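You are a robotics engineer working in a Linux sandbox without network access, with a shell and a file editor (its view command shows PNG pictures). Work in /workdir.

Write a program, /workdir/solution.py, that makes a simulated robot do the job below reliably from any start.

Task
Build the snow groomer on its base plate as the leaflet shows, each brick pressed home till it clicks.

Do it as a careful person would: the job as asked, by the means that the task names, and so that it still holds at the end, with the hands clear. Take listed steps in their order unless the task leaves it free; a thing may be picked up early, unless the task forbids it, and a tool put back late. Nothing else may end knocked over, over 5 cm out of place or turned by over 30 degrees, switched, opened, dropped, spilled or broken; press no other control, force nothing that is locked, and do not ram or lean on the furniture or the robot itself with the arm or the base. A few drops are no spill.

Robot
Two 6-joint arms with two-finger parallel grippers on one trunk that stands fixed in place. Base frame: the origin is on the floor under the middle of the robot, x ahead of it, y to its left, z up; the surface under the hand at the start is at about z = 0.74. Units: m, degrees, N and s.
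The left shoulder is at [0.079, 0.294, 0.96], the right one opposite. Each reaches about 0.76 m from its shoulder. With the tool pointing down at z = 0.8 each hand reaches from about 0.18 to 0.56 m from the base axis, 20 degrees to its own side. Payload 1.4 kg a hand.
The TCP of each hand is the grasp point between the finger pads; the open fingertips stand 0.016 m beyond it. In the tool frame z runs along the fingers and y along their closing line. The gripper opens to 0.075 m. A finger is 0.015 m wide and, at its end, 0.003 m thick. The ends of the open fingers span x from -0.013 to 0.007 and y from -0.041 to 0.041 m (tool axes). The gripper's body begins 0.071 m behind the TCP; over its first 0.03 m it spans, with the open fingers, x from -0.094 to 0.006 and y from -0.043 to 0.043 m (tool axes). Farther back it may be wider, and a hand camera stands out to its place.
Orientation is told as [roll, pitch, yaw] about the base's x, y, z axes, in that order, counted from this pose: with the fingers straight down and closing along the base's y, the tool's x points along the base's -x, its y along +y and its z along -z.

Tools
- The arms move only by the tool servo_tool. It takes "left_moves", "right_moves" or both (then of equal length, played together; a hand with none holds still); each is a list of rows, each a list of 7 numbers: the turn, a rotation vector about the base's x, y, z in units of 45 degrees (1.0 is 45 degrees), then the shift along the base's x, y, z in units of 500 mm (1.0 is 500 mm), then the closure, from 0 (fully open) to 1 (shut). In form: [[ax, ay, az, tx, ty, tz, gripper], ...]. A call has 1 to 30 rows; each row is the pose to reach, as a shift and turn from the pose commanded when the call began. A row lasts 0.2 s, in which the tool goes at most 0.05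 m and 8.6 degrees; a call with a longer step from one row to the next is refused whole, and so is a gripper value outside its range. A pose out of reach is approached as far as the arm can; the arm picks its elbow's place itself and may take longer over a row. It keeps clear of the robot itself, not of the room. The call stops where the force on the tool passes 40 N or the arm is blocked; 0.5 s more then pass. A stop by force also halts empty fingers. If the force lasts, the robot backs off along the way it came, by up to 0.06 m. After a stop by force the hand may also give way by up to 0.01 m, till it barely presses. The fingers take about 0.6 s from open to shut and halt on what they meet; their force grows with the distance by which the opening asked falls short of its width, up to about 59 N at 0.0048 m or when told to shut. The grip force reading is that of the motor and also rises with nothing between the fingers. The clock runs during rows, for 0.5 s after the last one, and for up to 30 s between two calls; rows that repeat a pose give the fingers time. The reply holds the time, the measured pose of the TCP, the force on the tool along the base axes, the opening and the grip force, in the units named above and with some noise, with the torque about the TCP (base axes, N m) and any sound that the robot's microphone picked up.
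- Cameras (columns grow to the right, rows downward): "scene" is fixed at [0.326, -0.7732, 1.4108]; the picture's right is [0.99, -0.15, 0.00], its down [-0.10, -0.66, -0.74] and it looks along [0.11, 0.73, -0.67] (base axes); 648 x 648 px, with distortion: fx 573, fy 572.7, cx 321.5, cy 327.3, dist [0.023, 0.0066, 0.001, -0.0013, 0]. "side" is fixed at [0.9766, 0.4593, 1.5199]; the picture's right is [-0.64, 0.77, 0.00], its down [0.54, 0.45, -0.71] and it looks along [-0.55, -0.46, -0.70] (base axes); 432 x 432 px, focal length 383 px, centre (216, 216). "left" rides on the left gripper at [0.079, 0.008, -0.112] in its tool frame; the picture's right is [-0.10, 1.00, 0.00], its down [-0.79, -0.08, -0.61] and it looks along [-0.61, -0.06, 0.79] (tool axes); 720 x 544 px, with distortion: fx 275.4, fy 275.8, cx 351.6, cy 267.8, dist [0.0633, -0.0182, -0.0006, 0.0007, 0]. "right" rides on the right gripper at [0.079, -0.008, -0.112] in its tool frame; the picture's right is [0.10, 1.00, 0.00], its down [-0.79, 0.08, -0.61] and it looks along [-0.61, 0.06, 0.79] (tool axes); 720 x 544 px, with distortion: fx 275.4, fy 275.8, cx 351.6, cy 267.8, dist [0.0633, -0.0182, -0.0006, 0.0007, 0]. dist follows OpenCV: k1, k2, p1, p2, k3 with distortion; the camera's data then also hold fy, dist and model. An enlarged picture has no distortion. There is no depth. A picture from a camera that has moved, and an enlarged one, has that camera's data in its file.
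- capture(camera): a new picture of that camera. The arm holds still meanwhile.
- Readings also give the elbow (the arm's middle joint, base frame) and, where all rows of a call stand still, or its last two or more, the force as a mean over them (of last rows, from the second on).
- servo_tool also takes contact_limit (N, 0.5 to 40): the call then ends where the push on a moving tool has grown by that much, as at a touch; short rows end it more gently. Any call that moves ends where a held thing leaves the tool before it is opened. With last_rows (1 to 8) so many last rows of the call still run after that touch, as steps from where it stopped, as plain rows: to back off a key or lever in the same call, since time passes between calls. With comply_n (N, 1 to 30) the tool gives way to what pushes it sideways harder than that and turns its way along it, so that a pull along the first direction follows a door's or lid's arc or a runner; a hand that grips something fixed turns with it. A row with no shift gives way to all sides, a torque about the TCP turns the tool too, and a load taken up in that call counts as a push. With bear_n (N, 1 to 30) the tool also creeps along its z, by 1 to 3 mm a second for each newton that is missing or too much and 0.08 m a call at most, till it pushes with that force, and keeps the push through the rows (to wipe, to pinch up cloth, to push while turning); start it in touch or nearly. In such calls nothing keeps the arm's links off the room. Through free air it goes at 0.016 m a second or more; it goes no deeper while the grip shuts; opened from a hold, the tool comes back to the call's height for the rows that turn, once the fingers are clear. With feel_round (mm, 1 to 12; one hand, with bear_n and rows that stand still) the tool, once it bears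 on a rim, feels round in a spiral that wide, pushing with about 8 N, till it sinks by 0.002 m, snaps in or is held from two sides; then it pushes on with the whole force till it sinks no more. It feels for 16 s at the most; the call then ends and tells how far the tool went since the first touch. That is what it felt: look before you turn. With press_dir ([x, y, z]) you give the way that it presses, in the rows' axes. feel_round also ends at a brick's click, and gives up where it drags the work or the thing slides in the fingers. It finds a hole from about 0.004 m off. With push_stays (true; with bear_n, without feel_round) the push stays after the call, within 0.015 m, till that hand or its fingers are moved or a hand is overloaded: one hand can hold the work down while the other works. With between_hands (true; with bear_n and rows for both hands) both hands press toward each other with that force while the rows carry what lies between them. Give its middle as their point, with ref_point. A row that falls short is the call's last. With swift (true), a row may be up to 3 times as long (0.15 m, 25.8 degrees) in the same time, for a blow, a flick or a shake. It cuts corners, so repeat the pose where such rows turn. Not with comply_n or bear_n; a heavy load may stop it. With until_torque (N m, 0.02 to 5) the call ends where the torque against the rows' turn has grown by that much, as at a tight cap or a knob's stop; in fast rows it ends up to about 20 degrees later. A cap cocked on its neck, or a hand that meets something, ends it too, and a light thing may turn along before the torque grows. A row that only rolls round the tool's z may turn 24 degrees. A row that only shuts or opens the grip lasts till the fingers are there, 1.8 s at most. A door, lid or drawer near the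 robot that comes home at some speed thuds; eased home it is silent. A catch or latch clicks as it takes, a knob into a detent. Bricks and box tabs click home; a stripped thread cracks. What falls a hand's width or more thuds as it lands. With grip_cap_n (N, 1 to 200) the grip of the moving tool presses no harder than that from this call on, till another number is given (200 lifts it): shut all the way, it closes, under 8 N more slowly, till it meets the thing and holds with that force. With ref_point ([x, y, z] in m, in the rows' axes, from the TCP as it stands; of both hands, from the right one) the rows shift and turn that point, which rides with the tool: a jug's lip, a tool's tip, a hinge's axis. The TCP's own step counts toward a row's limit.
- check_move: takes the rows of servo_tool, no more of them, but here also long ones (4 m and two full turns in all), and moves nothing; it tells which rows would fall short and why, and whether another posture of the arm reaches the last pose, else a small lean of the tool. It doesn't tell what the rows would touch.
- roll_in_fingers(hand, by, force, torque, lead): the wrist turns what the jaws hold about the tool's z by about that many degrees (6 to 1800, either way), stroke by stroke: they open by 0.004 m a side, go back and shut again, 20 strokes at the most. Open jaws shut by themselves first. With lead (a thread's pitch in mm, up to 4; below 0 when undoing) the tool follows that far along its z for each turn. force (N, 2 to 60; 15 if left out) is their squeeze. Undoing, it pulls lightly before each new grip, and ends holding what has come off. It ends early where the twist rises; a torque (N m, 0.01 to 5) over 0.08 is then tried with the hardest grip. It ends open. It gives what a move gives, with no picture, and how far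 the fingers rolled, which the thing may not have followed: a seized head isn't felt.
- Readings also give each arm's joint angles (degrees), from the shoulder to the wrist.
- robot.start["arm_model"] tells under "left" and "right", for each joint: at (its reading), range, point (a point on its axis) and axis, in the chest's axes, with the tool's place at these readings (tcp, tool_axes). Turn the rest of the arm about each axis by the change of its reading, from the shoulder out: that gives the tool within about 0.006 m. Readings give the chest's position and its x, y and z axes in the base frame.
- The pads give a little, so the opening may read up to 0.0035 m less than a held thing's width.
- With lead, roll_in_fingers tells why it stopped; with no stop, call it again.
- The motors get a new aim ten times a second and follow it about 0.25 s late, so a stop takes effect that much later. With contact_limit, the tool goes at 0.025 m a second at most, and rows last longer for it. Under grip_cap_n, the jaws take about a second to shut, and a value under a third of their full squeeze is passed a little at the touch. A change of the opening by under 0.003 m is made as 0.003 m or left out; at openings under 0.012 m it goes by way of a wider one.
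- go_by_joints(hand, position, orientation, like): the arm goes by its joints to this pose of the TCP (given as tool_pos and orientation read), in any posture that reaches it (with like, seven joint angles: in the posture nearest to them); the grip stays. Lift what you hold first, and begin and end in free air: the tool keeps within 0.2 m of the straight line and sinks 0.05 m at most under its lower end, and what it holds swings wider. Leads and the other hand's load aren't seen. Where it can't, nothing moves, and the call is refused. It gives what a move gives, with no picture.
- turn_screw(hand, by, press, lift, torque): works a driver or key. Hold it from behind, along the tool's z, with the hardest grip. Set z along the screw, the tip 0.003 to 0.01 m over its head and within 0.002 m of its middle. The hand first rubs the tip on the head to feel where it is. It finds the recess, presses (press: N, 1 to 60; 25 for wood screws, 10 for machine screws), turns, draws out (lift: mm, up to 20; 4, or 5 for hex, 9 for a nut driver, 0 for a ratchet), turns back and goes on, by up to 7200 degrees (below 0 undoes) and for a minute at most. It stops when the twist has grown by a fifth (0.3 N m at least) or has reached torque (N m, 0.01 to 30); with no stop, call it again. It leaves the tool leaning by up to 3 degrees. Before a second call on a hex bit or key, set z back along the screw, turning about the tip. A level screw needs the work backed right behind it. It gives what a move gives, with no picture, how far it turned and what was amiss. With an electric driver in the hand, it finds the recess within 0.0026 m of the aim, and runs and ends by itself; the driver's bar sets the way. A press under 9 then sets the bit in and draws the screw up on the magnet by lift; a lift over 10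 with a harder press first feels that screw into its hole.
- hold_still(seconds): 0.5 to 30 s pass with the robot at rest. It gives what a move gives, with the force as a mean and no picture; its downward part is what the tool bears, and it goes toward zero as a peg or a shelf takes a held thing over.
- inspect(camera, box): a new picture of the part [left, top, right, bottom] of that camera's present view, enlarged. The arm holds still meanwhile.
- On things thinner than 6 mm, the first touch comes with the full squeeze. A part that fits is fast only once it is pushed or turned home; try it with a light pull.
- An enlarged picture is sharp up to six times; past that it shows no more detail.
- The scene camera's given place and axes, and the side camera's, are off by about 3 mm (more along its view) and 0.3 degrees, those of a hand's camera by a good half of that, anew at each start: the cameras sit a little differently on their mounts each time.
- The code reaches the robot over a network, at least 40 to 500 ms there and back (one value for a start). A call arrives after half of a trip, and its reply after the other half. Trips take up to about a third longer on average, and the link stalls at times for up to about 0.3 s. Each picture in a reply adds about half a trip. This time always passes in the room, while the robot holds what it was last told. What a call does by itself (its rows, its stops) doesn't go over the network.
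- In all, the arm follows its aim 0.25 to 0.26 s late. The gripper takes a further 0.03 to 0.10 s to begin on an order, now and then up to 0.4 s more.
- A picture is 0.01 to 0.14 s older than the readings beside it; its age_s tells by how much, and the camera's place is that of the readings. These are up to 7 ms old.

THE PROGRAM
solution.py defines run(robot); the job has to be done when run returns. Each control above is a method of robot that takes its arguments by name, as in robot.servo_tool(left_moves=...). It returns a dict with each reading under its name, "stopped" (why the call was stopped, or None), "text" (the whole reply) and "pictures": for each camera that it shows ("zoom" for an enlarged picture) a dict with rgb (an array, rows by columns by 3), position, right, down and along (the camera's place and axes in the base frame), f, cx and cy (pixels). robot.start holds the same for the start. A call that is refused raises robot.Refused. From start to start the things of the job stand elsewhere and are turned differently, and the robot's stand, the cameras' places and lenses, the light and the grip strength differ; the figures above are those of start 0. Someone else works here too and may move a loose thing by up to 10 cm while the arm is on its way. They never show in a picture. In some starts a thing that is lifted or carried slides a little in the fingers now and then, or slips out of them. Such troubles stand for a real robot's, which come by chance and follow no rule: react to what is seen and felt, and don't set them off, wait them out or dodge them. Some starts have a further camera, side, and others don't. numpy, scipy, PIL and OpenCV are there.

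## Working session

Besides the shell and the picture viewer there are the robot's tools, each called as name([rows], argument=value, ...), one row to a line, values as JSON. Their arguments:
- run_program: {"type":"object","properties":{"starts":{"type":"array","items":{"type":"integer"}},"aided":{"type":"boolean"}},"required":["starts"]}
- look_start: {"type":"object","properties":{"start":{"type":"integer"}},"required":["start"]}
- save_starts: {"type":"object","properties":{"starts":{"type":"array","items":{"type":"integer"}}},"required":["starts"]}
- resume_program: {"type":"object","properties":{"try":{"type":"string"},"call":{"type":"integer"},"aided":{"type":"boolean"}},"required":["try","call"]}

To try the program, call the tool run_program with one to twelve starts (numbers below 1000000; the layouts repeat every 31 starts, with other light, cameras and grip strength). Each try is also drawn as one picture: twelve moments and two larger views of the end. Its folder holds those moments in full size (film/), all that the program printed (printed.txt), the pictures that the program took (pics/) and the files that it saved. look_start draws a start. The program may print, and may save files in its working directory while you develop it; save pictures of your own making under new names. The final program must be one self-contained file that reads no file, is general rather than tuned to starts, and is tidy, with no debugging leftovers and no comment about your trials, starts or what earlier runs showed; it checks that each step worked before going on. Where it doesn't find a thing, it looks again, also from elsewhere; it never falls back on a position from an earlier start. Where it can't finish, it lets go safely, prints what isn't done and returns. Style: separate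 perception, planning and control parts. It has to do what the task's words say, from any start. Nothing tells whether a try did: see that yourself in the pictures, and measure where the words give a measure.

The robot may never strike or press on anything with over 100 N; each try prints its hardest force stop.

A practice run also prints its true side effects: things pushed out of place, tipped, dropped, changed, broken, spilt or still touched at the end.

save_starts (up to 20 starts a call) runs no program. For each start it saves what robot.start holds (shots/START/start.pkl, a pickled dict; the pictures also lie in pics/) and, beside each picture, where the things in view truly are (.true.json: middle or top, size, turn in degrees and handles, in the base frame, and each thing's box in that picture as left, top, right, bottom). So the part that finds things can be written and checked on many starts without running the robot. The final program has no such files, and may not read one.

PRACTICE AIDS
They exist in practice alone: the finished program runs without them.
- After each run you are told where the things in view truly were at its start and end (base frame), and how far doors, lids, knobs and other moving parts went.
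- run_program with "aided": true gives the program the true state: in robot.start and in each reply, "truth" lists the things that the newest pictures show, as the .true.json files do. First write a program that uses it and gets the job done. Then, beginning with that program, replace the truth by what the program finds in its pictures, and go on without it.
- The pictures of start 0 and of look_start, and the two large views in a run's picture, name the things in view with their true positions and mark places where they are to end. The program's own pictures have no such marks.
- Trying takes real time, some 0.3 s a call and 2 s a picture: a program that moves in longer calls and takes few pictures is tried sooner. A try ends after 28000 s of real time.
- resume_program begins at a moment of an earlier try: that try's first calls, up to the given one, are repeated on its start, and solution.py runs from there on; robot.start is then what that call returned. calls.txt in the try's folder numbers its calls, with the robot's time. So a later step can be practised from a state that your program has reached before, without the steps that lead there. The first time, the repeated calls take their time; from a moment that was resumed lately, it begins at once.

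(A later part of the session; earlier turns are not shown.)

```bash
cd /workdir && cat src/d_survey.py src/e_calib.py
```

```text
# ======================================================================================
# Perception: finding things by their colour against the mat
# ======================================================================================

WORK_AREA = np.array([[0.15, -0.85], [0.95, 0.85]])     # least and greatest x and y that are looked at


def in_work_area(points):
    return ((points[..., :2] > WORK_AREA[0]) & (points[..., :2] < WORK_AREA[1])).all(-1)


def silhouette(view, points, grow=0):
    mask = np.zeros(view.valid.shape, np.uint8)
    if (apply(inv(view.pose), points)[:, 2] > 0.02).all():
        hull = cv2.convexHull(np.round(view.project(points)).astype(np.int32))
        cv2.fillConvexPoly(mask, hull, 1)
        if grow:
            cv2.polylines(mask, [hull], True, 1, 2 * int(np.ceil(grow)))
    return mask > 0


def morph(mask, operation, size):
    kernel = cv2.getStructuringElement(cv2.MORPH_ELLIPSE, (int(size) | 1,) * 2)
    return cv2.morphologyEx(mask.astype(np.uint8), operation, kernel) > 0


def regions(mask):
    """The connected parts of a mask, largest first."""
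    count, labels, stats, _ = cv2.connectedComponentsWithStats(mask.astype(np.uint8))
    return [labels == i for i in sorted(range(1, count), key=lambda i: -stats[i, 4])[:60] if stats[i, 4] >= 8]


def pixels_of(mask):
    return np.argwhere(mask)[:, ::-1].astype(float)


class Colours:
    """Sorts the pixels of a view by their tint, measured against the green of the mat."""

    def __init__(self, view, table, like=None):
        red, green, blue = np.moveaxis(view.log, 2, 0)
        tint, self.level = np.dstack([red - green, blue - green]), view.log.mean(2)
        grid = np.stack(np.meshgrid(*map(np.arange, view.size)), -1).astype(float)
        self.ground = view.onto_level(grid, table)
        self.open = (view.valid > 0) & in_work_area(self.ground) & ~view.hand_mask
        green = self.open & (tint[..., 0] < -0.03) & (abs(tint[..., 1] + 0.33) < 0.2) & (self.level > 3.8)
        if green.sum() > 5000:
            self.mat_tint, self.mat_level = np.median(tint[green], axis=0), np.median(self.level[green])
        else:
            self.mat_tint, self.mat_level = (like.mat_tint, like.mat_level) if like else ((-0.14, -0.29), 4.8)
        a, b = np.moveaxis(tint - self.mat_tint, 2, 0)
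        self.mat = self.open & (np.hypot(a, 0.8 * b) < 0.1) & (self.level > self.mat_level - 0.9)
        rest = self.open & ~self.mat
        self.kinds = {"blue": rest & (b - a > 0.27) & (a < 0.04), "red": rest & (a > 0.42) & (b > -0.2 * a),
                      "warm": rest & (a > 0.15) & (b < -0.2 * a - 0.1)}
        self.kinds["plain"] = rest & ~np.any(list(self.kinds.values()), axis=0)


def fit_outline(view, shape, pose, mask):
    """Moves the pose till the shape's silhouette has the extent of the mask in all directions."""
    angles = np.arange(32) * np.pi / 16
    ways = np.array([np.cos(angles), np.sin(angles)])
    extent = (pixels_of(mask) @ ways).max(0) - 0.6      # blur spreads a patch
    per_mm = view.scale(pose[:3, 3]) / 1000

    def misfit(x):
        drawn = (view.project(apply(pose @ twist(x), shape.outline)) @ ways).max(0)
        return np.r_[(drawn - extent) / per_mm, x / view.leeway]

    return pose @ twist(least_squares(misfit, np.zeros(6), x_scale=view.leeway, loss="cauchy", f_scale=2.5).x)


def fit_model(view, parts, guesses, others=(), span=0.006):
    """The pose and score of the plate with what is built on it; the studs repeat, so their neighbours are tried."""
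    fits = [search(view, parts, pose, [span, span, 0, 0, 0, 4 * span], FREE, others, step=0.002, tries=2) for pose in guesses]
    fits.sort(key=lambda fit: -fit[1])
    for u, v in itertools.product((-1, 0, 1), repeat=2):
        if span > 0.004 and (u or v):
            moved = refine([view], parts, fits[0][0] @ frame((u * PITCH, v * PITCH, 0)), FREE, others)
            fits.append((moved, match(view, parts, moved, others)))
    return max(fits, key=lambda fit: fit[1])


def plate_guesses(view, colours, table, bridge):
    """Poses of the plate that the blue patches of a view suggest; gaps of `bridge` pixels don't part a patch."""
    blue = morph(colours.kinds["blue"], cv2.MORPH_OPEN, 3)
    for patch in regions(morph(blue, cv2.MORPH_CLOSE, bridge))[:4]:
        ground = view.onto_level(pixels_of(patch), table + THIN)
        centre, sides, angle = cv2.minAreaRect(ground[:, :2].astype(np.float32))
        if 0.13 < max(sides) < 0.29 and 0.08 < min(sides) < 0.2:
            guess = upright(*centre, table, np.radians(angle + 90 * (sides[0] < sides[1])))
            yield fit_outline(view, BASE_PLATE, guess, patch)


def find_plate(camera, wide, world):
    """The pose of the plate that a wide view shows and the enlarged view that it was fitted in, or None."""
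    colours, bridge = Colours(wide, world.table), 25 if world.built else 7
    for guess in plate_guesses(wide, colours, world.table, bridge):
        view = camera.look(apply(guess, BASE_PLATE.corners * 1.25), 160)
        close = plate_guesses(view, Colours(view, world.table, colours), world.table, bridge * view.f[0] / wide.f[0])
        guess = next(close, guess)
        ends = guess @ BASE_PLATE.turns
        if not world.built:
            ends = [min(ends, key=lambda end: 0 if world.plate is None else gap(end, world.plate)[1])]
        pose, score = max((fit_model(view, world.model(), [end]) for end in ends), key=lambda fit: fit[1])
        if score > 0.6:
            return pose, view


KINDS = {"red": "red", "yellow": "warm", "orange": "warm", "black": "plain", "grey": "plain", "white": "plain"}
SHADES = {"black": -0.9, "grey": 0.3, "white": 0.72}       # log brightness of a top against the mat's


@dataclass(eq=False)
class Find:
    """A brick seen in a view; `shade` tells black, grey and white ones of one shape apart."""
    shape: Shape
    pose: np.ndarray
    score: float
    shade: float


def covered(view, things, grow):
    """The pixels on which these things, given as (shape, pose), show."""
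    mask = np.zeros(view.valid.shape, bool)
    for shape, pose in things:
        mask |= silhouette(view, apply(pose, shape.outline), grow * view.scale(pose[:3, 3]))
    return mask


def patches(view, colours, known, grow):
    """The patches on the mat that the known things don't account for, as (kind of colour, mask)."""
    taken, found = covered(view, known, grow), []
    calm = colours.mat | taken | view.hand_mask
    for kind in ("red", "warm", "plain"):
        for patch in regions(morph(colours.kinds[kind] & ~taken, cv2.MORPH_OPEN, 3)):
            ground = colours.ground[patch]
            per_mm = view.scale(ground.mean(0)) / 1000
            ring = morph(patch, cv2.MORPH_DILATE, 9 + 8 * per_mm) & ~morph(patch, cv2.MORPH_DILATE, 5)
            thick = cv2.distanceTransform(patch.astype(np.uint8), cv2.DIST_L2, 3).max() + 0.5
            if (80 < patch.sum() / per_mm ** 2 < 16000 and thick / per_mm > 3.5 and np.ptp(ground, axis=0).max() < 0.3
                    and colours.mat[ring].mean() > 0.25 and calm[ring].mean() > 0.4):
                found.append((kind, patch))
    return found


def shade_of(view, colours, shape, pose):
    """How bright the brick's top is against the mat round it."""
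    top = silhouette(view, apply(pose, shape.corners[shape.corners[:, 2] > shape.height - 0.001] * [0.9, 0.95, 1]))
    ring = silhouette(view, apply(pose, shape.outline), 0.02 * view.scale(pose[:3, 3])) & colours.mat
    ground = np.percentile(colours.level[ring], 70) if ring.any() else colours.mat_level
    return np.percentile(colours.level[top], 55) - ground if top.any() else 0.0


def shades_in(view, bricks, table):
    """The shades of those bricks that a wide view shows whole, by brick."""
    colours, shades = Colours(view, table), {}
    for brick in bricks:
        pixels = view.project(apply(brick.pose, brick.shape.corners))
        if view.inside(pixels, 8).all() and view.at(colours.open, pixels).all():
            pose, score = search(view, alone(brick.shape), brick.pose, [0.014, 0.014, 0, 0, 0, 0], NEARBY, step=0.002, tries=2)
            if score > 0.35 and not is_gone(view, colours, brick.shape, pose):
                shades[brick] = shade_of(view, colours, brick.shape, pose)
    return shades


def fit_patch(view, colours, patch, shapes, table, others):
    """The brick, of these shapes and standing on the table, that fits a patch best."""
    ground = view.onto_level(pixels_of(patch), table + BRICK / 2)
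    middle, extent = ground.mean(0), np.linalg.norm(ground - ground.mean(0), axis=1).max()
    finds = []
    for shape in shapes:
        guess = upright(*view.onto_level(pixels_of(patch).mean(0), table + shape.height / 2)[:2], table, 0)
        span = np.clip(extent - shape.radius, 0.008, 0.03)
        whirl = 0 if len(shape.studs) == 1 else shape.period / 2
        pose, score = search(view, alone(shape), guess, [span, span, 0, 0, 0, whirl], ON_TABLE, others, step=0.002)
        mask = silhouette(view, apply(pose, shape.corners)) & colours.open
        if mask.any():
            score += 0.3 * (mask[patch].mean() - 1) - 0.8 * colours.mat[mask].mean()
            finds.append(Find(shape, pose, score, shade_of(view, colours, shape, pose)))
    return max(finds, key=lambda find: find.score, default=None)


def build_of(shape):
    return (KINDS[shape.colour], shape.form, shape.height, *shape.half)


def alike(a, b):
    """Whether two shapes differ in nothing but their shade."""
    return build_of(a) == build_of(b)


def is_gone(view, colours, shape, pose):
    """Whether a view shows bare mat where the brick should be."""
    mask = silhouette(view, apply(pose, shape.corners))
    return mask.sum() > 20 and colours.mat[mask].mean() > 0.8


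def find_bricks(camera, wide, colours, world, wanted):
    """The missing bricks that show in a wide view at places that are `wanted`; each is looked at closely."""
    shapes = world.missing()
    spots = [wide.onto_level(pixels_of(patch), world.table + BRICK / 2)
             for kind, patch in patches(wide, colours, world.things(), 0.009)
             if any(KINDS[shape.colour] == kind for shape in shapes) and wide.inside(pixels_of(patch), 2).all()]
    spots = sorted((spot for spot in spots if wanted(spot.mean(0))), key=lambda spot: np.linalg.norm(spot[0] - wide.eye))
    finds = []
    while spots:
        view = camera.look(spots[0], wide.scale(spots[0][0]) * 0.33)
        shown = [spot is spots[0] or view.inside(view.project(spot), 12).all() for spot in spots]
        middles = np.array([spot.mean(0) for spot, seen in zip(spots, shown) if seen])
        spots = [spot for spot, seen in zip(spots, shown) if not seen]
        close, tried = Colours(view, world.table, colours), np.zeros(view.valid.shape, bool)
        for _ in range(3):
            known = world.things() + [(find.shape, find.pose) for find in finds]
            for kind, patch in patches(view, close, known, 0.004):
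                middle = view.onto_level(pixels_of(patch).mean(0), world.table + BRICK / 2)
                if tried[patch].mean() < 0.9 and np.linalg.norm(middles - middle, axis=1).min() < 0.05:
                    fitting = {build_of(shape): shape for shape in shapes if KINDS[shape.colour] == kind}.values()
                    find = fit_patch(view, close, patch, fitting, world.table, known)
                    if find and find.score > 0.5:
                        finds.append(find)
                    else:
                        tried |= patch
    return finds


NEARBY = np.array([0.01, 0.01, 0.004, 0.015, 0.015, 0.2])
IN_FINGERS = np.array([0.002, 0.002, 0.002, 0.02, 0.02, 0.02])


def fit_near(view, shape, pose, span, others):
    """The pose and score of a brick that is thought to lie within `span` of this pose."""
    whirl = 0 if len(shape.studs) == 1 else min(0.2, 15 * span)
    return search(view, alone(shape), pose, [span, span, 0, 0, 0, whirl], NEARBY, others)


def fit_held(view, shape, held, sure):
    """The pose in the tool's frame and the score of a brick in the fingers; `sure` is the score that it last had."""
    pose = refine([view], alone(shape), view.tool @ held, IN_FINGERS)
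    fits = [(pose, match(view, alone(shape), pose))]
    edges = Edges(view, alone(shape), pose)
    if fits[0][1] < sure - 0.08 and len(edges) > 10:
        grid = pose_grid(view.tool, [0.01, 0.003, 0.01, 0, 0.35, 0], [0.0015, 0.0015, 0.0015, 1, 0.07, 1]) @ held
        for index in np.argsort(-edges.score(grid, 0.0008 * view.scale(pose[:3, 3]), most=200))[:12:3]:
            pose = refine([view], alone(shape), grid[index], 2 * IN_FINGERS, reaches=(7, 5, 3, 2, 1.5, 1.5))
            fits.append((pose, match(view, alone(shape), pose)))
    pose, score = max(fits, key=lambda fit: fit[1])
    return inv(view.tool) @ pose, score


def find_stray(view, shape, last, world):
    """The brick that fell from this pose, or None."""
    things, finds = world.things(), []
    for drop in np.arange(0, last[2, 3] - world.table + 0.003, 0.006):
        pose, score = search(view, alone(shape), raised(last, -drop), [0.02, 0.02, 0, 0, 0, 0.3], FREE, things, step=0.002)
        finds.append(Find(shape, pose, score, 0))
    return max((find for find in finds if find.score > 0.55), key=lambda find: find.score, default=None)


# ======================================================================================
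# Perception: where the hands truly are
# ======================================================================================

class ArmModel:
    """How a hand and its camera differ from the motor readings: joint offsets, sag and camera mount."""

    SPREAD = np.r_[np.radians([1.5, 2, 2.5, 3.5, 2.5, 2.5]), np.radians([1.5, 1.5, 1.5]), [0.0025] * 3, [0.003] * 3]

    def __init__(self, kinematics, mount):
        self.kinematics, self.mount, self.base = kinematics, mount, kinematics.base
        self.values = np.zeros(len(self.SPREAD))
        self.leeway = np.array([0.05, 0.05, 0.03, 0.1, 0.1, 0.2])
        self.tips = None        # the middle between the fingertips in the camera's frame

    def offsets(self, q, values=None):
        """True joint angles less read ones."""
        values = self.values if values is None else values
        upper, fore, hand = np.moveaxis(np.sin(np.cumsum((q - self.kinematics.zero)[..., 1:4], -1)), -1, 0)
        sag = np.stack([0 * hand, upper + 0.6 * fore - 1.2, fore - 0.9, hand, 0 * hand, 0 * hand], -1)
        return values[:6] + sag * np.r_[0, values[6:9], 0, 0]

    def correction(self, q, values=None):
        """Takes the read tool pose at these joint angles to the true one."""
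        return self.kinematics.forward(q + self.offsets(q, values)) @ inv(self.kinematics.forward(q))

    def true_mount(self, values=None):
        return self.mount @ twist((self.values if values is None else values)[9:])

    def joints(self, pose):
        """The readings that go with a true pose or a stack of them; NaN where out of reach."""
        true = self.kinematics.inverse(pose)
        return true - self.offsets(true - self.offsets(true))

    def margin(self, pose):
        """How far, in degrees, the pose is from a joint's end or a stretched elbow."""
        q, low = self.joints(pose), self.kinematics.low.copy()
        low[2] = self.kinematics.zero[2] + np.radians(12) + max(0, -self.values[2])
        return np.nan_to_num(np.degrees(np.minimum(q - low, self.kinematics.high - q).min(-1)), nan=-90.0)


def finger_corner(view, guess):
    """The pixel of a finger's corner, or None unless it stands out as a dark wedge against plain ground."""
    grey = cv2.getRectSubPix(view.rgb.mean(2).astype(np.float32), (41, 41), tuple(guess))
    patch = cv2.resize(grey, None, fx=5, fy=5, interpolation=cv2.INTER_CUBIC)
    finger, ground = np.percentile(patch[150:], 10), np.median(patch[:100])
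    dark = regions(patch < (finger + ground) / 2)
    if not dark or ground < 1.5 * finger:
        return None
    column, row = pixels_of(dark[0]).T
    corner = np.array([column[row < row.min() + 12].mean(), row.min()])
    distance = np.linalg.norm(np.stack(np.meshgrid(*[np.arange(205)] * 2), -1) - corner, axis=2)
    around = patch[(distance < 35) & ~morph(dark[0], cv2.MORPH_DILATE, 21)]
    if abs(corner - 102).max() > 50 or not 0.24 < dark[0][distance < 35].mean() < 0.36:
        return None
    return guess + (corner - 102) / 5 if np.percentile(around, 97) < 1.35 * np.percentile(around, 3) else None


def find_fingertips(views, mount, opening):
    """The middle between the open fingers' corners in the camera's frame, or None."""
    lens, across, rays = views[0], np.array([0, (opening + FINGER[0, 3]) / 2, 0]), []
    for side in (-1, 1):
        guess = lens.pixels(apply(inv(mount), FINGER_POINT + side * across))
        corners = [c for c in (finger_corner(view, guess) for view in views) if c is not None]
        if not corners:
            return None
        rays.append(np.r_[(np.median(corners, axis=0) - lens.c) / lens.f, 1])
    depths = np.linalg.lstsq(np.c_[-rays[0], rays[1]], 2 * across @ mount[:3, :3], rcond=None)[0]
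    middle = depths @ rays / 2
    return middle if np.linalg.norm(apply(mount, middle) - FINGER_POINT) < 0.012 else None


@dataclass
class Sighting:
    """The base plate's pose in a hand camera's frame, with the arm's readings at that moment."""
    model: ArmModel
    q: np.ndarray
    read: np.ndarray
    plate: np.ndarray

    def seen(self, values=None):
        return self.model.correction(self.q, values) @ self.read @ self.model.true_mount(values) @ self.plate


def scatter(sightings, plate):
    """How far from that pose the worst quarter of the sightings put the plate."""
    return np.percentile([gap(s.seen(), plate)[0] for s in sightings], 75)


def calibrate(sightings):
    """Fits the arms' errors so that all sightings show one level plate, and returns its pose."""
    arms = list(dict.fromkeys(s.model for s in sightings))

    def unpack(x):
        return upright(*x[:4]), dict(zip(arms, x[4:].reshape(len(arms), -1)))

    def misfit(x):
        plate, values = unpack(x)
        terms = [v / ArmModel.SPREAD for v in values.values()] + [[(plate[2, 3] - TABLE) / 0.01]]
        for s in sightings:
            shift = 0.0007 + 0.002 * np.linalg.norm(s.plate[:3, 3])
            terms.append(untwist(inv(plate) @ s.seen(values[s.model])) / np.r_[[shift] * 3, [0.004] * 3])
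            terms.append((s.model.correction(s.q, values[s.model]) @ s.read - s.read)[:3, 3] / 0.02)
        for arm in arms:
            if arm.tips is not None:
                terms.append((apply(arm.true_mount(values[arm]), arm.tips) - FINGER_POINT) / 0.0002)
        return np.concatenate(terms)

    guess = sightings[0].seen()
    start = np.concatenate([[*guess[:2, 3], TABLE, yaw_of(guess)]] + [arm.values for arm in arms])
    plate, values = unpack(least_squares(misfit, start, x_scale=0.003, loss="soft_l1", f_scale=2.0, max_nfev=25).x)
    for arm in arms:
        arm.values = values[arm]
    return plate
```

```bash
cd /workdir && cat src/f_plan.py src/h_arm.py
```

```text
# ======================================================================================
# Planning: what is where, and how much room it leaves
# ======================================================================================

@dataclass(eq=False)
class Brick:
    shape: Shape
    pose: np.ndarray
    shades: list = field(default_factory=list)
    astray: bool = False        # it doesn't stand upright on the mat


class Mat:
    """The part of the table that has been seen to be bare mat, with the holes that things make filled in."""

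    CELL = 0.005

    def __init__(self):
        axes = [np.arange(low, high, self.CELL) for low, high in WORK_AREA.T]
        self.cells = np.stack(np.meshgrid(*axes, indexing="ij"), -1)
        self.seen = np.zeros(self.cells.shape[:2], bool)
        self.inset = np.zeros(self.seen.shape)

    def add(self, view, colours, table):
        points = np.dstack([self.cells, np.full(self.seen.shape, table)])
        pixels = view.project(points)
        self.seen |= morph(view.inside(pixels) & view.at(colours.mat, pixels), cv2.MORPH_OPEN, 3)
        whole = morph(np.pad(self.seen, 40), cv2.MORPH_CLOSE, 0.17 / self.CELL)
        self.inset = cv2.distanceTransform(whole.astype(np.uint8), cv2.DIST_L2, 5)[40:-40, 40:-40] * self.CELL

    def depth(self, points):
        """How far inside the mat's edge the points are."""
        index = np.round((points[..., :2] - WORK_AREA[0]) / self.CELL).astype(int).clip(0, np.array(self.seen.shape) - 1)
        return self.inset[index[..., 0], index[..., 1]]


class World:
    """What the robot knows of the table and the things on it."""

    def __init__(self):
        self.table, self.mat = TABLE, Mat()
        self.plate, self.plate_lost = None, False
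        self.loose, self.built, self.in_hand = [], [], None
        self.dropped = []       # bricks that got away, with the poses that they last had

    def model(self, without=None):
        """The plate and what is built on it, in the plate's frame."""
        return alone(BASE_PLATE) + [(seat.shape, seat.pose) for seat in self.built if seat is not without]

    def bricks(self, without=None):
        return [(brick.shape, brick.pose) for brick in self.loose if brick is not without]

    def things(self, without=None):
        model = [] if self.plate is None else [(shape, self.plate @ pose) for shape, pose in self.model(without)]
        return model + self.bricks(without)

    def to_build(self):
        return [seat for seat in LEAFLET if seat not in self.built]

    def missing(self):
        """The shapes that are still needed and whose places aren't known."""
        shapes = [seat.shape for seat in self.to_build()]
        for brick in filter(None, self.loose + [self.in_hand]):
            shapes.remove(brick.shape)
        return shapes

    def add(self, finds):
        """Takes in the finds that stand for missing bricks, best first."""
        for find in sorted(finds, key=lambda find: -find.score):
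            fitting = [shape for shape in self.missing() if alike(shape, find.shape)]
            if fitting and all(gap(brick.pose, find.pose)[0] > 0.014 for brick in self.loose):
                self.loose.append(Brick(fitting[0], self.level(find.pose), [find.shade]))
        self.name_by_shade()

    def lookalikes(self):
        """The loose bricks that only their shade tells apart."""
        return [brick for brick in self.loose if alike(brick.shape, GREY_2X4)]

    def name_by_shade(self):
        bricks = self.lookalikes()
        shapes = [shape for shape in self.missing() + [brick.shape for brick in bricks] if alike(shape, GREY_2X4)]
        if bricks:
            misfit = np.subtract.outer([np.median(b.shades) for b in bricks], [SHADES[s.colour] for s in shapes]) ** 2
            for i, j in zip(*linear_sum_assignment(misfit)):
                bricks[i].shape = shapes[j]

    def level(self, pose):
        """The pose as it must be for a thing that stands on the table."""
        return upright(*pose[:2, 3], self.table, yaw_of(pose))

    def place(self, brick, pose):
        """Notes where a brick lies."""
        corners = apply(inv(self.plate) @ pose, brick.shape.corners)
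        brick.astray = tilt_of(pose) > 0.12 or (abs(corners[:, :2]) < BASE_PLATE.half - 0.003).all(1).any()
        brick.pose = pose if brick.astray else self.level(pose)

    def on_top(self, seat):
        """Whether nothing is built on this brick."""
        over = [other for other in self.built if other.level > seat.level]
        return Blocks([(s.shape, s.pose) for s in over]).beside(apply(seat.pose, seat.shape.studs)).min(initial=1) > 0


class Blocks:
    """Upright boxes that stand for things, two for each: one for its body and one for its studs."""

    def __init__(self, things):
        rows = []
        for shape, pose in things:
            if tilt_of(pose) < 0.08:
                low, high = shape.studs.min(0), shape.studs.max(0)
                x, y, top = apply(pose, (low + high) / 2)
                rows.append([*pose[:2, 3], yaw_of(pose), *shape.half, top])
                rows.append([x, y, yaw_of(pose), *((high - low)[:2] / 2 + STUD_RADIUS), top + STUD_HEIGHT])
            else:
                points = apply(pose, shape.outline)
                centre, sides, angle = cv2.minAreaRect(points[:, :2].astype(np.float32))
                rows += [[*centre, np.radians(angle), sides[0] / 2, sides[1] / 2, points[:, 2].max()]] * 2
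        rows = np.array(rows).reshape(-1, 6)
        self.centre, self.yaw, self.half, self.top = rows[:, :2], rows[:, 2], rows[:, 3:5], rows[:, 5]

    def beside(self, points):
        """The level distance from each point to each box."""
        x, y = np.moveaxis(points[..., None, :2] - self.centre, -1, 0)
        cos, sin = np.cos(self.yaw), np.sin(self.yaw)
        return np.hypot(np.maximum(abs(x * cos + y * sin) - self.half[:, 0], 0),
                        np.maximum(abs(y * cos - x * sin) - self.half[:, 1], 0))

    def room(self, points):
        """The distance, sideways or upward, from each point to each box."""
        return np.maximum(self.beside(points), points[..., 2:] - self.top)

    def lift(self, points, aside):
        """How far the points have to rise to be over every box that is within `aside` of them."""
        return np.where(self.beside(points) < aside, self.top - points[:, 2:], -1).max(initial=-1)


@functools.lru_cache(None)
def footing(shape):
    """Points all round the underside of a shape."""
    return shape.points[shape.on_body & (shape.points[:, 2] < 0.001)][::2]


def route(arm, start, goal, points, world, over):
    """Poses that take the hand up, across and down; `points` ride with the tool and pass over all things."""
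    ends = arm.joints(np.array([start, goal]))
    if np.isnan(ends).any():
        return [goal]
    ends += arm.offsets(ends)
    count = 1 + int(max(gap(start, goal)[0] / 0.025, np.degrees(abs(ends[1] - ends[0]).max()) / 6))
    blocks, poses, needed = Blocks(world.things()), [], world.table + BRICK + STUD_HEIGHT + over
    for share in np.linspace(0, 1, count + 1):
        pose = arm.kinematics.forward(ends[0] + share * (ends[1] - ends[0]))
        pose[2, 3] = start[2, 3] + share * (goal - start)[2, 3]
        swept = apply(pose, points)
        poses.append((pose, swept[:, 2].min()))
        needed = max(needed, swept[:, 2].min() + blocks.lift(swept, 0.02) + over)
    across = [within_reach(arm, raised(pose, max(0, needed - lowest))) for pose, lowest in poses]
    return across[:1] + across + across[-1:] + [goal]


def within_reach(arm, pose):
    """The pose itself, or the nearest one toward the arm's base that the arm reaches."""
    inward = unit(np.r_[arm.base - pose[:2, 3], 0])
    for distance in np.arange(0, 0.05, 0.004):
        if arm.margin(shifted(pose, inward * distance)) > 0:
            return shifted(pose, inward * distance)
    return pose


def stance(arm, azimuth, radius, height, tilt, spin=0):
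    """A tool pose given round the arm's base; angles in degrees."""
    azimuth, tilt, spin = np.radians([azimuth, tilt, spin])
    position = np.r_[arm.base + radius * np.array([np.cos(azimuth), np.sin(azimuth)]), TABLE + height]
    return frame(position, tool_rotation(azimuth, tilt) @ turn(UP * spin))


def calibration_poses(arm, plate, count):
    """Poses of widely differing joint angles from which the hand's camera has a clear view of the plate."""
    inward = -np.sign(arm.base[1])
    poses = np.array([stance(arm, inward * azimuth, *rest) for azimuth in (-25, 0, 20, 40)
                      for rest in itertools.product((0.22, 0.33, 0.44), (0.14, 0.24), (-15, 5, 25, 45), range(-90, 91, 30))])
    corners, good = apply(plate, BASE_PLATE.corners), []
    for pose in poses[arm.margin(poses) > 10]:
        camera = pose @ arm.true_mount()
        x, y, z = apply(inv(camera), corners).T
        sight = camera[:3, 3] - plate[:3, 3]
        if (z > 0.05).all() and (abs(x / z) < 1.0).all() and (abs(y / z + 0.5) < 0.33).all() \
                and unit(sight)[2] > 0.4 and apply(pose, HAND)[:, 2].min() > TABLE + 0.12:
            good.append(pose)
    if not good:
        return []
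    joints = arm.joints(np.array(good)) * [1, 1, 1, 1, 1, 0.4]
    chosen = [int(np.argmin([np.linalg.norm((pose - plate)[:3, 3]) for pose in good]))]
    while len(chosen) < min(count, len(good)):
        chosen.append(int(np.linalg.norm(joints[:, None] - joints[chosen], axis=2).min(1).argmax()))
    return [good[i] for i in sorted(chosen, key=lambda i: joints[i, 5])]


# ======================================================================================
# Control: moving and looking with one arm
# ======================================================================================

class Mishap(Exception):
    """A step went wrong; what the world no longer knows has been struck from it."""


class Link:
    """Passes calls to the robot and keeps its newest readings."""

    def __init__(self, robot):
        self.robot, self.readings = robot, dict(robot.start)
        self.bricks_home = 0        # a brick clicks as it goes home and pops if it comes loose again

    def call(self, name, **arguments):
        try:
            reply = getattr(self.robot, name)(**arguments)
        except self.robot.Refused as refusal:
            raise Mishap(f"the robot refused a call: {refusal}") from None
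        self.readings.update(reply)
        heard = str(reply.get("heard", ""))
        self.bricks_home += heard.count("click") - heard.count("pop")
        return reply


def zoom_box(view, points, least, most_zoom=5.5):
    """A box of the view's proportions round these points, no smaller than `least` pixels across."""
    pixels = view.project(points).clip(0, view.size)
    low, high = pixels.min(0), pixels.max(0)
    share = np.clip(max(((high - low) / view.size).max(), least / view.size[0]), 1 / most_zoom, 1)
    half = view.size * share / 2
    middle = np.clip((low + high) / 2, half, view.size - half)
    return [int(round(edge)) for edge in np.r_[middle - half, middle + half]]


class Camera:
    def __init__(self, link, name):
        self.link, self.name = link, name
        self.lens = View(link.readings["pictures"][name])

    def look(self, points=None, least=0):
        """A new picture, enlarged round the points if any are given."""
        if points is None:
            return View(self.link.call("capture", camera=self.name)["pictures"][self.name])
        box = zoom_box(self.lens, points, least)
        return View(self.link.call("inspect", camera=self.name, box=box)["pictures"]["zoom"])


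class Arm(Camera):
    """One arm and its camera. Poses given to it and told by it are true ones, as far as its errors are known."""

    ROW_SHIFT, ROW_TURN = 0.04, np.radians(7.5)
    STIFFNESS = 1500        # N/m

    def __init__(self, link, name):
        super().__init__(link, name)
        kinematics = Kinematics(link.readings["arm_model"][name], np.array(link.readings["chest position"]))
        self.model = ArmModel(kinematics, inv(self.read) @ self.lens.told)
        self.closure = 0.0

    def __repr__(self):
        return self.name + " hand"

    def reading(self, what):
        return self.link.readings[f"{self.name}_{what}"]

    @property
    def read(self):
        rotation = Rotation.from_euler("xyz", self.reading("orientation"), degrees=True).as_matrix()
        return frame(self.reading("tool_pos"), rotation @ TOOL_DOWN)

    @property
    def q(self):
        return np.radians(self.reading("joint angles"))[self.model.kinematics.used]

    @property
    def opening(self):
        return float(self.reading("opening"))

    @property
    def force(self):
        return np.array(self.reading("contact_force"))

    @property
    def pose(self):
        return self.model.correction(self.q) @ self.read

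    def as_read(self, pose):
        """What the readings will tell when the hand truly has this pose."""
        q = self.model.joints(pose)
        return inv(self.model.correction(self.q if np.isnan(q).any() else q)) @ pose

    def play(self, reads, **options):
        """Sends a list of read poses as the rows of one call."""
        now = self.read
        rows = [[*(np.degrees(rotvec(p[:3, :3] @ now[:3, :3].T)) / 45), *((p - now)[:3, 3] / 0.5), self.closure]
                for p in reads]
        return self.link.call("servo_tool", **{self.name + "_moves": np.array(rows).tolist()}, **options)

    def rows_through(self, reads, row_shift):
        rows, start = [], self.read
        for goal in reads:
            distance, angle = gap(start, goal)
            count = int(np.ceil(max(distance / row_shift, angle / self.ROW_TURN, 1e-9)))
            rows += [between(start, goal, k / count) for k in range(1, count + 1)]
            start = goal
        return rows

    def move(self, *goals, row_shift=ROW_SHIFT, **options):
        """Goes through the poses in straight lines; ends early where a call is stopped."""
        rows = self.rows_through([self.as_read(goal) for goal in goals], row_shift)
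        while True:
            reply = self.play(rows[:30], **options)
            if len(rows) <= 30 or reply["stopped"] or "out of reach" in reply["text"]:
                return reply
            rows = self.rows_through(rows[30:], row_shift * 1.01)

    def bear(self, force, rows, **options):
        """Creeps down, for so many rows, till it pushes with that force."""
        return self.play([self.read] * rows, bear_n=force, press_dir=(-UP).tolist(), **options)

    def shove(self):
        """Adds to a push till the robot's own force limit ends it."""
        return self.play([raised(self.read, -0.001 * k) for k in range(1, 16)])

    def ease(self):
        """Takes the push off."""
        return self.play([raised(self.read, np.clip(self.force[2], 0, 40) / self.STIFFNESS)])

    def set_opening(self, opening):
        """The opening that the next rows will ask for."""
        self.closure = float(np.clip(1 - opening / OPEN, 0, 1))

    def grip(self, opening, **options):
        self.set_opening(opening)
        return self.play([self.read], **options)

    def placed(self, view):
        """Puts a view of this hand's camera where it truly was."""
        view.tool = self.model.correction(view.q) @ view.read
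        view.pose, view.leeway = view.tool @ self.model.true_mount(), self.model.leeway
        return view

    def mounted(self, view):
        """Places a new view and marks what the hand hides in it."""
        mount = self.model.true_mount()
        view.q, view.read = self.q, view.told @ inv(self.model.mount)
        self.placed(view)
        view.blockers = [hull_planes(apply(inv(mount), block)) for block in hand_blocks(self.opening, 0.001)]
        view.hand_mask = np.any([silhouette(view, apply(view.tool, block))
                                 for block in hand_blocks(self.opening, 0.004)], axis=0)
        return view

    def look(self, points=None, least=0):
        self.lens.pose = self.pose @ self.model.true_mount()
        return self.mounted(super().look(points, least))
```

```bash
cd /workdir && cat src/g_grasps.py
```

```text
# ======================================================================================
# Planning: how to hold a brick
# ======================================================================================

TILTS = (-30, -20, -10, 0, 10, 20, 30, 35, 40, 45, 50, 55)
PAD = box_points((-0.0075, 0, TIP - 0.03), (0.007, 0, TIP), 0.001)
STUD_PAIR = PITCH + 2 * STUD_RADIUS


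@dataclass(eq=False)
class Grasp:
    pose: np.ndarray            # the tool in the brick's frame once the fingers are shut
    approach: np.ndarray        # the same before they shut; a brick that is taken askew turns in them
    width: float
    opening: float
    cost: float
    pressing: float             # the further cost of pressing the brick home with it
    touch: bool                 # the fingertips are set down on a face before they shut

    @property
    def bearing(self):
        return tuple(np.round(self.approach[:3, :3], 2).flat)

    @property
    def release(self):
        return min(self.opening, self.width + 0.006)


def finger_pose(tilt, low, top):
    """The tool with its lowest corner at `low` and the part of its pads below `top` centred on the origin."""
    rotation = tool_rotation(0, np.radians(tilt))
    pad = PAD @ rotation.T
    z = low - pad[:, 2].min()
    return frame((-pad[pad[:, 2] + z <= top, 0].mean(), 0, z), rotation)


def make_grasp(heading, place, tilt, low, top, width, spare, cost, pressing, touch, skew=0):
    centre, fingers = upright(0, 0, 0, heading) @ frame((*place, 0)), finger_pose(tilt, low, top)
    opening = min(OPEN, width / np.cos(skew) + 0.02 * abs(np.tan(skew)) + spare)
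    pressing += 0.5 * (tilt / 10) ** 2 if abs(tilt) <= 30 else np.inf
    return Grasp(centre @ fingers, centre @ upright(0, 0, 0, skew) @ fingers, width, opening,
                 cost + (tilt / 40) ** 2, pressing, touch)


def side_grasps(shape):
    for heading in np.arange(0, 2 * np.pi - 0.01, np.pi / (6 if shape.form == "round" else 2)):
        lengthwise = abs(np.cos(heading)) > 0.5
        length, width = 2 * (shape.half if lengthwise else shape.half[::-1])
        top = LIP if shape.form == "slope" and not lengthwise else shape.height
        if width > OPEN - 0.008:
            continue
        ends = [0] + [side * (length / 2 - 0.012) for side in (-1, 1) if length > 0.05]
        for tilt, low, along, spare in itertools.product(TILTS, (0.004, 0.0085) if top > LIP else (0.0015,), ends, (0.02, 0.01)):
            cost = 0.4 * (spare < 0.015) + 0.5 * (width > 0.05) + 0.2 * (low > 0.005) + 20 * abs(along) + (top < shape.height)
            pressing = np.inf if along or top < shape.height else 0
            yield make_grasp(heading, (along, 0), tilt, low, top, width, spare, cost, pressing, False)
            if tilt >= 45 and low < 0.005 and spare > 0.015 and width < 0.05 and shape.form != "round":
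                for skew in np.radians([-30, -15, 15, 30]):
                    yield make_grasp(heading, (along, 0), tilt, low, top, width, spare - 0.006,
                                     cost + 1 + 4 * abs(skew), np.inf, False, skew)


def stud_grasps(shape):
    """Grasps across two rows of studs: upright fingers span two studs of each row, tilted ones take one."""
    for heading in np.arange(4) * np.pi / 2:
        studs = np.round(apply(upright(0, 0, 0, -heading), shape.studs)[:, :2], 4)
        columns, rows = np.unique(studs[:, 0]), np.unique(studs[:, 1])
        for tilt in TILTS:
            stops = columns if abs(tilt) > 10 else (columns[1:] + columns[:-1]) / 2
            for place in itertools.product(stops, (rows[1:] + rows[:-1]) / 2):
                off = np.linalg.norm(place)
                if shape is BASE_PLATE or off < 0.02:
                    yield make_grasp(heading, place, tilt, shape.height, shape.height + STUD_HEIGHT, STUD_PAIR, 0.004,
                                     1.5 + 10 * off + 2 * (len(rows) > 2), 0 if off < 0.001 else np.inf, True)


@functools.lru_cache(None)
def grasps_of(shape):
    found = list(side_grasps(shape)) + list(stud_grasps(shape) if shape in (BASE_PLATE, RED_2X6, RED_PLATE) else ())
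    return [grasp for grasp in found if apply(grasp.pose, HAND)[:, 2].min() > 0.011]


@functools.lru_cache(None)
def pokes_at(seat):
    """Ways to press on a built brick with shut fingertips, in the plate's frame: a list for each spot, the middle first."""
    shape, top = seat.shape, seat.shape.height + STUD_HEIGHT
    x, rows = shape.studs[:, 0].mean(), np.unique(shape.studs[:, 1])
    found = []
    for y in [0] + [row for row in sorted(rows, key=abs) if abs(row) > PITCH]:
        pokes = [make_grasp(heading, (x, y), tilt, top, top + 0.002, 0, 0, 0, 0, True)
                 for heading in np.arange(8) * np.pi / 4 for tilt in TILTS if -10 <= tilt <= 35]
        found.append([replace(poke, pose=seat.pose @ poke.pose, approach=seat.pose @ poke.pose) for poke in pokes])
    return found


def reach_cost(arm, poses):
    """Grows as poses, or those a little over them, come near the ends of the arm's reach."""
    margin = np.minimum(arm.margin(poses), arm.margin(raised(poses, 0.04)))
    return np.where(margin > 2, (np.maximum(16 - margin, 0) / 8) ** 2, np.inf)


def spare_room(blocks, pose, grasp, opening):
    """For each thing, how much more room it leaves the hand than that needs; the need grows away from the tips."""
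    points = hand_points(grasp.width, opening)
    need = 0.001 + 0.05 * (TIP - points[:, 2:])
    room = blocks.room(apply(raised(pose, 0.0015 * grasp.touch), points)) - need
    return room.min(0).reshape(-1, 2).min(1)


def crowding(spare):
    return float(((0.01 - spare.clip(0, 0.01)) / 0.01).max(initial=0) ** 2) * 2


@functools.lru_cache(None)
def built_before(seat):
    return Blocks(alone(BASE_PLATE) + [(s.shape, s.pose) for s in LEAFLET[:LEAFLET.index(seat)]])


@functools.lru_cache(None)
def seat_grasps(seat):
    """The grasps that can press a brick home at this seat, as (grasp, the brick's place on the plate, cost)."""
    found = []
    for grasp in grasps_of(seat.shape):
        for place in seat.pose @ seat.shape.turns if np.isfinite(grasp.pressing) else ():
            spare = spare_room(built_before(seat), place @ grasp.pose, grasp, grasp.release).min()
            if spare > 0:
                found.append((grasp, place, grasp.pressing + 0.7 * (1 - min(spare / 0.002, 1))))
    return found


def one_per_bearing(options, bearing, cost):
    """The cheapest of the options for each bearing, cheapest first."""
    best = {}
    for option in sorted(options, key=cost):
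        best.setdefault(bearing(option), option)
    return list(best.values())


# ======================================================================================
# Planning: what to do next
# ======================================================================================

RELAY = 3.0     # the cost of setting a brick down and taking it up again


@dataclass
class Hold:
    """A way to take a thing; the bricks in `blockers` have to be moved first."""
    cost: float
    arm: ArmModel
    grasp: Grasp
    blockers: list = field(default_factory=list)


@dataclass
class Step:
    """Take the brick to the goal: a pose on the table or, with a seat, on the plate. With no brick, drag the plate."""
    cost: float
    hold: Hold
    brick: Brick
    goal: np.ndarray
    seat: Seat = None


def cheapest(steps):
    return min(filter(None, steps), key=lambda step: step.cost, default=None)


def plate_path(start, goal, count):
    """Poses from the start to one goal or to each of a stack of them."""
    goal = np.asarray(goal)[..., None, :, :]
    share = np.linspace(0, 1, count)
    yaw = yaw_of(start) + share * wrap(np.arctan2(goal[..., 1, 0], goal[..., 0, 0]) - yaw_of(start))
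    return level_poses(start[:3, 3] + share[:, None] * (goal - start)[..., :3, 3], yaw)


def level_poses(positions, yaws):
    positions, yaws = np.broadcast_arrays(positions, np.asarray(yaws)[..., None])
    poses = np.zeros(positions.shape[:-1] + (4, 4))
    poses[..., 0, 0] = poses[..., 1, 1] = np.cos(yaws[..., 0])
    poses[..., 1, 0], poses[..., 0, 1] = np.sin(yaws[..., 0]), -np.sin(yaws[..., 0])
    poses[..., :3, 3], poses[..., 2, 2], poses[..., 3, 3] = positions, 1, 1
    return poses


def carried(poses, points):
    """The points as they lie for each pose of a stack."""
    return points @ np.swapaxes(poses[..., :3, :3], -1, -2) + poses[..., None, :3, 3]


class Planner:
    """Chooses the next step: bring the plate within reach, clear a brick away, bring one nearer or build it in."""

    YAWS = np.radians(np.arange(0, 360, 15))

    def __init__(self, arms, world):
        self.arms, self.world = arms, world
        self.site = None        # where the plate is to be dragged
        self.shunned = {}       # further costs of bearings that failed, by (arm, shape, bearing)
        self.bad_spots = NO_POINTS    # where a brick couldn't be set down

    def shun(self, step):
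        key = (step.hold.arm, step.brick and step.brick.shape, step.hold.grasp.bearing)
        self.shunned[key] = self.shunned.get(key, 0) + 1.0

    def next_step(self):
        """The next step, or None if there is no way on."""
        world = self.world
        if self.site is None:
            self.site = self.choose_site()
        if self.site is None:
            return None
        for brick in world.loose:
            if brick.astray:
                return self.unblocked(self.clear(brick))
        if max(np.array(gap(self.site, world.plate)) / (0.015, 0.15)) > 1:
            return self.toward_site()
        self.site = world.plate
        seat = world.to_build()[0]
        steps = [self.fetch(brick, seat) for brick in world.loose if brick.shape is seat.shape]
        return self.unblocked(cheapest(steps))

    def spots(self, step):
        axes = [np.arange(low, high, step) for low, high in WORK_AREA.T]
        return np.stack(np.meshgrid(*axes, [self.world.table], indexing="ij"), -1).reshape(-1, 3)

    def distance(self, points):
        """From the nearest arm's base."""
        return np.min([np.linalg.norm(points[..., :2] - arm.base, axis=-1) for arm in self.arms], axis=0)

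    # ---- the plate

    def building_cost(self, plates):
        total = np.zeros(len(plates))
        for seat in self.world.to_build():
            alive, best = np.flatnonzero(np.isfinite(total)), np.full(len(plates), np.inf)
            options = [option for option in seat_grasps(seat) if np.allclose(option[1], seat.pose)]
            for grasp, place, cost in one_per_bearing(options, lambda o: o[0].bearing, lambda o: o[0].cost + o[2]):
                for arm in self.arms:
                    near = alive[(np.linalg.norm(plates[alive, :2, 3] - arm.base, axis=1) < 0.62)
                                 & (best[alive] > grasp.cost + cost)]
                    best[near] = np.minimum(best[near], grasp.cost + cost + reach_cost(arm, plates[near] @ place @ grasp.pose))
            total += best
        return total

    def in_the_way(self, sites):
        """For each site, which loose bricks the plate would come too near on its way there."""
        paths, found = plate_path(self.world.plate, sites, 7), []
        for brick in self.world.loose:
            points = apply(brick.pose, brick.shape.corners[::1 + 3 * (brick.shape.form == "round")])
            local = (np.r_[points, [points.mean(0)]] - paths[..., None, :3, 3]) @ paths[..., :3, :3]
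            apart = np.linalg.norm((abs(local[..., :2]) - BASE_PLATE.half).clip(0), axis=-1).min(-1)
            found.append(apart.min(-1) < np.minimum(0.02, apart[..., 0] - 0.003))
        return np.array(found, bool).reshape(-1, len(sites)).T

    def choose_site(self):
        """The pose of the plate that weighs easy building best against the work of getting it there."""
        plate, spots = self.world.plate, self.spots(0.02)
        spots = spots[(np.linalg.norm(spots - plate[:3, 3], axis=1) < 0.35) & (self.distance(spots) < 0.56)
                      & (self.world.mat.depth(spots) > BASE_PLATE.half[1])]
        sites = level_poses(spots[:, None], self.YAWS).reshape(-1, 4, 4)
        sites = sites[abs(wrap(np.arctan2(sites[:, 1, 0], sites[:, 0, 0]) - yaw_of(plate))) < np.radians(95)]
        depth = self.world.mat.depth(carried(plate_path(plate, sites, 7), footing(BASE_PLATE)[::8])).min(-1)
        sites = np.r_[[plate], sites[(depth[:, -1] > 0.012) & (depth.min(1) >= np.minimum(0.01, depth[:, 0] - 0.004))]]
        swing = np.linalg.norm((sites - plate)[:, :3, 0], axis=1)
        cost = 10 * np.linalg.norm((sites - plate)[:, :3, 3], axis=1) + swing + 0.6 * RELAY * self.in_the_way(sites).sum(1)
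        cost[1:] += RELAY
        ends = [np.eye(4)] + [upright(0, 0, 0, np.pi)] * (not self.world.built)
        costs = np.array([cost + self.building_cost(sites @ end) for end in ends])
        end, index = np.unravel_index(costs.argmin(), costs.shape)
        self.world.plate = plate @ ends[end]
        return sites[index] @ ends[end] if np.isfinite(costs.min()) else None

    def swept(self):
        """Points that the plate will pass over."""
        points = box_points((*-BASE_PLATE.half, 0), (*BASE_PLATE.half, 0), 0.025)
        return carried(plate_path(self.world.plate, self.site, 7), points).reshape(-1, 3)

    def toward_site(self):
        world = self.world
        bricks = list(itertools.compress(world.loose, self.in_the_way(self.site[None])[0]))
        if bricks:
            return self.unblocked(cheapest(map(self.clear, bricks)))
        path, grasps, options = plate_path(world.plate, self.site, 9), grasps_of(BASE_PLATE), []
        for arm in self.arms:
            costs = np.maximum.accumulate(reach_cost(arm, path @ np.array([g.pose for g in grasps])[:, None]), axis=1)
            for grasp, cost in zip(grasps, costs):
                last = np.isfinite(cost).sum() - 1
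                if last > 1:
                    options.append((cost[last] + grasp.cost + 3 * (len(path) - 1 - last)
                                    + self.shunned.get((arm, None, grasp.bearing), 0), arm, grasp, last))
        built, loose = Blocks(world.model()[1:]), Blocks(world.bricks())
        for cost, arm, grasp, last in sorted(options, key=lambda option: option[0]):
            if spare_room(built, grasp.pose, grasp, grasp.opening).min(initial=1) > 0.003 and all(
                    spare_room(loose, pose @ grasp.pose, grasp, grasp.opening).min(initial=1) > 0.003 for pose in path[:last + 1]):
                return Step(cost, Hold(cost, arm, grasp), None, path[last])

    # ---- the bricks

    def obstacles(self, brick):
        """Blocks for all other things, and a function that turns the room among them into a cost and blockers."""
        blocks, others = Blocks(self.world.things(brick)), [b for b in self.world.loose if b is not brick]
        fixed = len(self.world.model())

        def judge(pose, grasp, opening, among=slice(None)):
            spare = spare_room(blocks, pose, grasp, opening)
            blockers = list(itertools.compress(others, spare[fixed:] < 0.001))
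            if spare[:fixed][among].min(initial=1) < 0:
                return np.inf, []
            return crowding(np.r_[spare[:fixed][among], spare[fixed:]]) + 1.5 * RELAY * len(blockers), blockers

        return blocks, judge

    def holds(self, brick):
        grasps, judge, found = grasps_of(brick.shape), self.obstacles(brick)[1], []
        poses = brick.pose @ np.array([grasp.approach for grasp in grasps])
        for arm in self.arms:
            for grasp, pose, cost in zip(grasps, poses, reach_cost(arm, poses)):
                if np.isfinite(cost):
                    more, blockers = judge(pose, grasp, grasp.opening)
                    cost += more + grasp.cost + self.shunned.get((arm, brick.shape, grasp.bearing), 0)
                    found += [Hold(cost, arm, grasp, blockers)] * bool(np.isfinite(cost))
        return found

    def seatings(self, seat):
        """The ways to press a brick home with the plate at its site: (cost, place) by (arm, grasp)."""
        options, found = seat_grasps(seat), {}
        poses = self.site @ np.array([place @ grasp.pose for grasp, place, _ in options])
        for arm in self.arms:
            for (grasp, place, cost), more in zip(options, reach_cost(arm, poses)):
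                if cost + more < found.get((arm, grasp), [np.inf])[0]:
                    found[arm, grasp] = cost + more, place
        return found

    def fetch(self, brick, seat):
        """The brick's next step on its way to the seat."""
        holds, seatings, steps = self.holds(brick), self.seatings(seat), []
        judge = self.obstacles(brick)[1]
        for hold in holds:
            if (hold.arm, hold.grasp) in seatings:
                cost, place = seatings[hold.arm, hold.grasp]
                more, blockers = judge(self.site @ place @ hold.grasp.pose, hold.grasp, hold.grasp.release, slice(0))
                both = Hold(hold.cost, hold.arm, hold.grasp, hold.blockers + blockers)
                steps.append(Step(hold.cost + cost + more, both, brick, place, seat))
        if min([step.cost for step in steps], default=np.inf) > RELAY:
            steps.append(self.relay(brick, holds, seatings, NO_POINTS))
        return cheapest(steps)

    def clear(self, brick, keep_out=NO_POINTS, holds=None):
        """A step that takes the brick off the plate's way and the given points, to where it is handy later."""
        seat = next(seat for seat in self.world.to_build() if seat.shape is brick.shape)
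        return self.relay(brick, holds or self.holds(brick), self.seatings(seat), keep_out, haste=0.3)

    def unblocked(self, step, keep_out=NO_POINTS, depth=3):
        """The step itself, or one that moves a brick that is in its way."""
        if not step or not step.hold.blockers:
            return step
        grasp, poses = step.hold.grasp, [step.brick.pose] + ([self.site @ step.goal] if step.seat else [])
        points = np.vstack([apply(pose @ grasp.approach, hand_points(grasp.width, grasp.opening)) for pose in poses])
        keep_out = np.r_[keep_out, points[points[:, 2] < self.world.table + 0.045]]
        steps = [self.clear(brick, keep_out) for brick in step.hold.blockers] if depth else []
        return self.unblocked(cheapest(steps), keep_out, depth - 1)

    def free_spots(self, brick, blocks, keep_out):
        """Spots on the mat with room for the brick, and what their crowding costs."""
        spots = self.spots(0.02)
        spots = spots[(self.world.mat.depth(spots) > brick.shape.radius + 0.012) & (self.distance(spots) < 0.6)]
        taken = np.r_[keep_out, self.bad_spots, self.swept()]
        apart = np.minimum(blocks.beside(spots).min(1),
                           np.linalg.norm(spots[:, None, :2] - taken[:, :2], axis=2).min(1) - 0.015) - brick.shape.radius
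        free = apart > 0.012
        return spots[free], 2 * (1 - np.minimum(apart[free] / 0.045, 1)) ** 2

    def relay(self, brick, holds, seatings, keep_out, haste=1.0):
        """The best step that sets the brick down elsewhere; `haste` weighs how handy it then lies for its seat."""
        blocks, judge = self.obstacles(brick)
        spots, crowded = self.free_spots(brick, blocks, keep_out)
        poses = level_poses(spots[:, None], self.YAWS).reshape(-1, 4, 4)
        finals = one_per_bearing(seatings, lambda key: (key[0], key[1].bearing), lambda key: seatings[key][0] + key[1].cost)
        if not len(poses) or not finals:
            return None
        onward = 2.5 * RELAY + 40 * np.maximum(np.linalg.norm(poses[:, :2, 3] - finals[0][0].base, axis=1) - 0.42, 0)
        after = np.full(len(poses), -1)
        for index, (arm, grasp) in enumerate(finals[:40]):
            least = seatings[arm, grasp][0] + grasp.cost
            near = np.flatnonzero((np.linalg.norm(poses[:, :2, 3] - arm.base, axis=1) < 0.62) & (onward > least))
            cost = least + reach_cost(arm, poses[near] @ grasp.pose)
            after[near[cost < onward[near]]] = index
            onward[near] = np.minimum(onward[near], cost)
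        base = RELAY + haste * onward + np.repeat(crowded, len(self.YAWS)) + 2 * np.linalg.norm((poses - brick.pose)[:, :2, 3], axis=1)
        best = None
        for hold in one_per_bearing(holds, lambda h: (h.arm, h.grasp.bearing), lambda h: h.cost)[:30]:
            near = np.flatnonzero((np.linalg.norm(poses[:, :2, 3] - hold.arm.base, axis=1) < 0.62)
                                  & (base + hold.cost < (best.cost if best else np.inf)))
            costs = base[near] + hold.cost + reach_cost(hold.arm, poses[near] @ hold.grasp.pose)
            for cost, index in sorted(zip(costs, near))[:40]:
                if cost >= (best.cost if best else np.inf):
                    break
                more, blockers = judge(poses[index] @ hold.grasp.pose, hold.grasp, hold.grasp.opening)
                if after[index] >= 0:
                    grasp = finals[after[index]][1]
                    more += haste * judge(poses[index] @ grasp.pose, grasp, grasp.opening)[0]
                if not blockers and cost + more < (best.cost if best else np.inf):
                    best = Step(cost + more, hold, brick, poses[index])
        return best

    def set_aside(self, brick, hold):
        """A step that sets down the brick that is in a hand."""
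        if self.site is None:
            self.site = self.choose_site()
        return None if self.site is None else self.clear(brick, holds=[hold])

    def tamps(self, seat):
        """For each free spot on a built brick, the best way to press there with shut fingertips."""
        blocks, plate, found = Blocks(self.world.things(seat)), self.world.plate, []
        for pokes in pokes_at(seat):
            free = [poke for poke in pokes if spare_room(blocks, plate @ poke.pose, poke, 0).min() > 0]
            holds = [Hold(poke.cost + reach_cost(arm, plate @ poke.pose), arm, poke) for poke in free for arm in self.arms]
            found.append(cheapest(hold for hold in holds if np.isfinite(hold.cost)))
        return list(filter(None, found))
```

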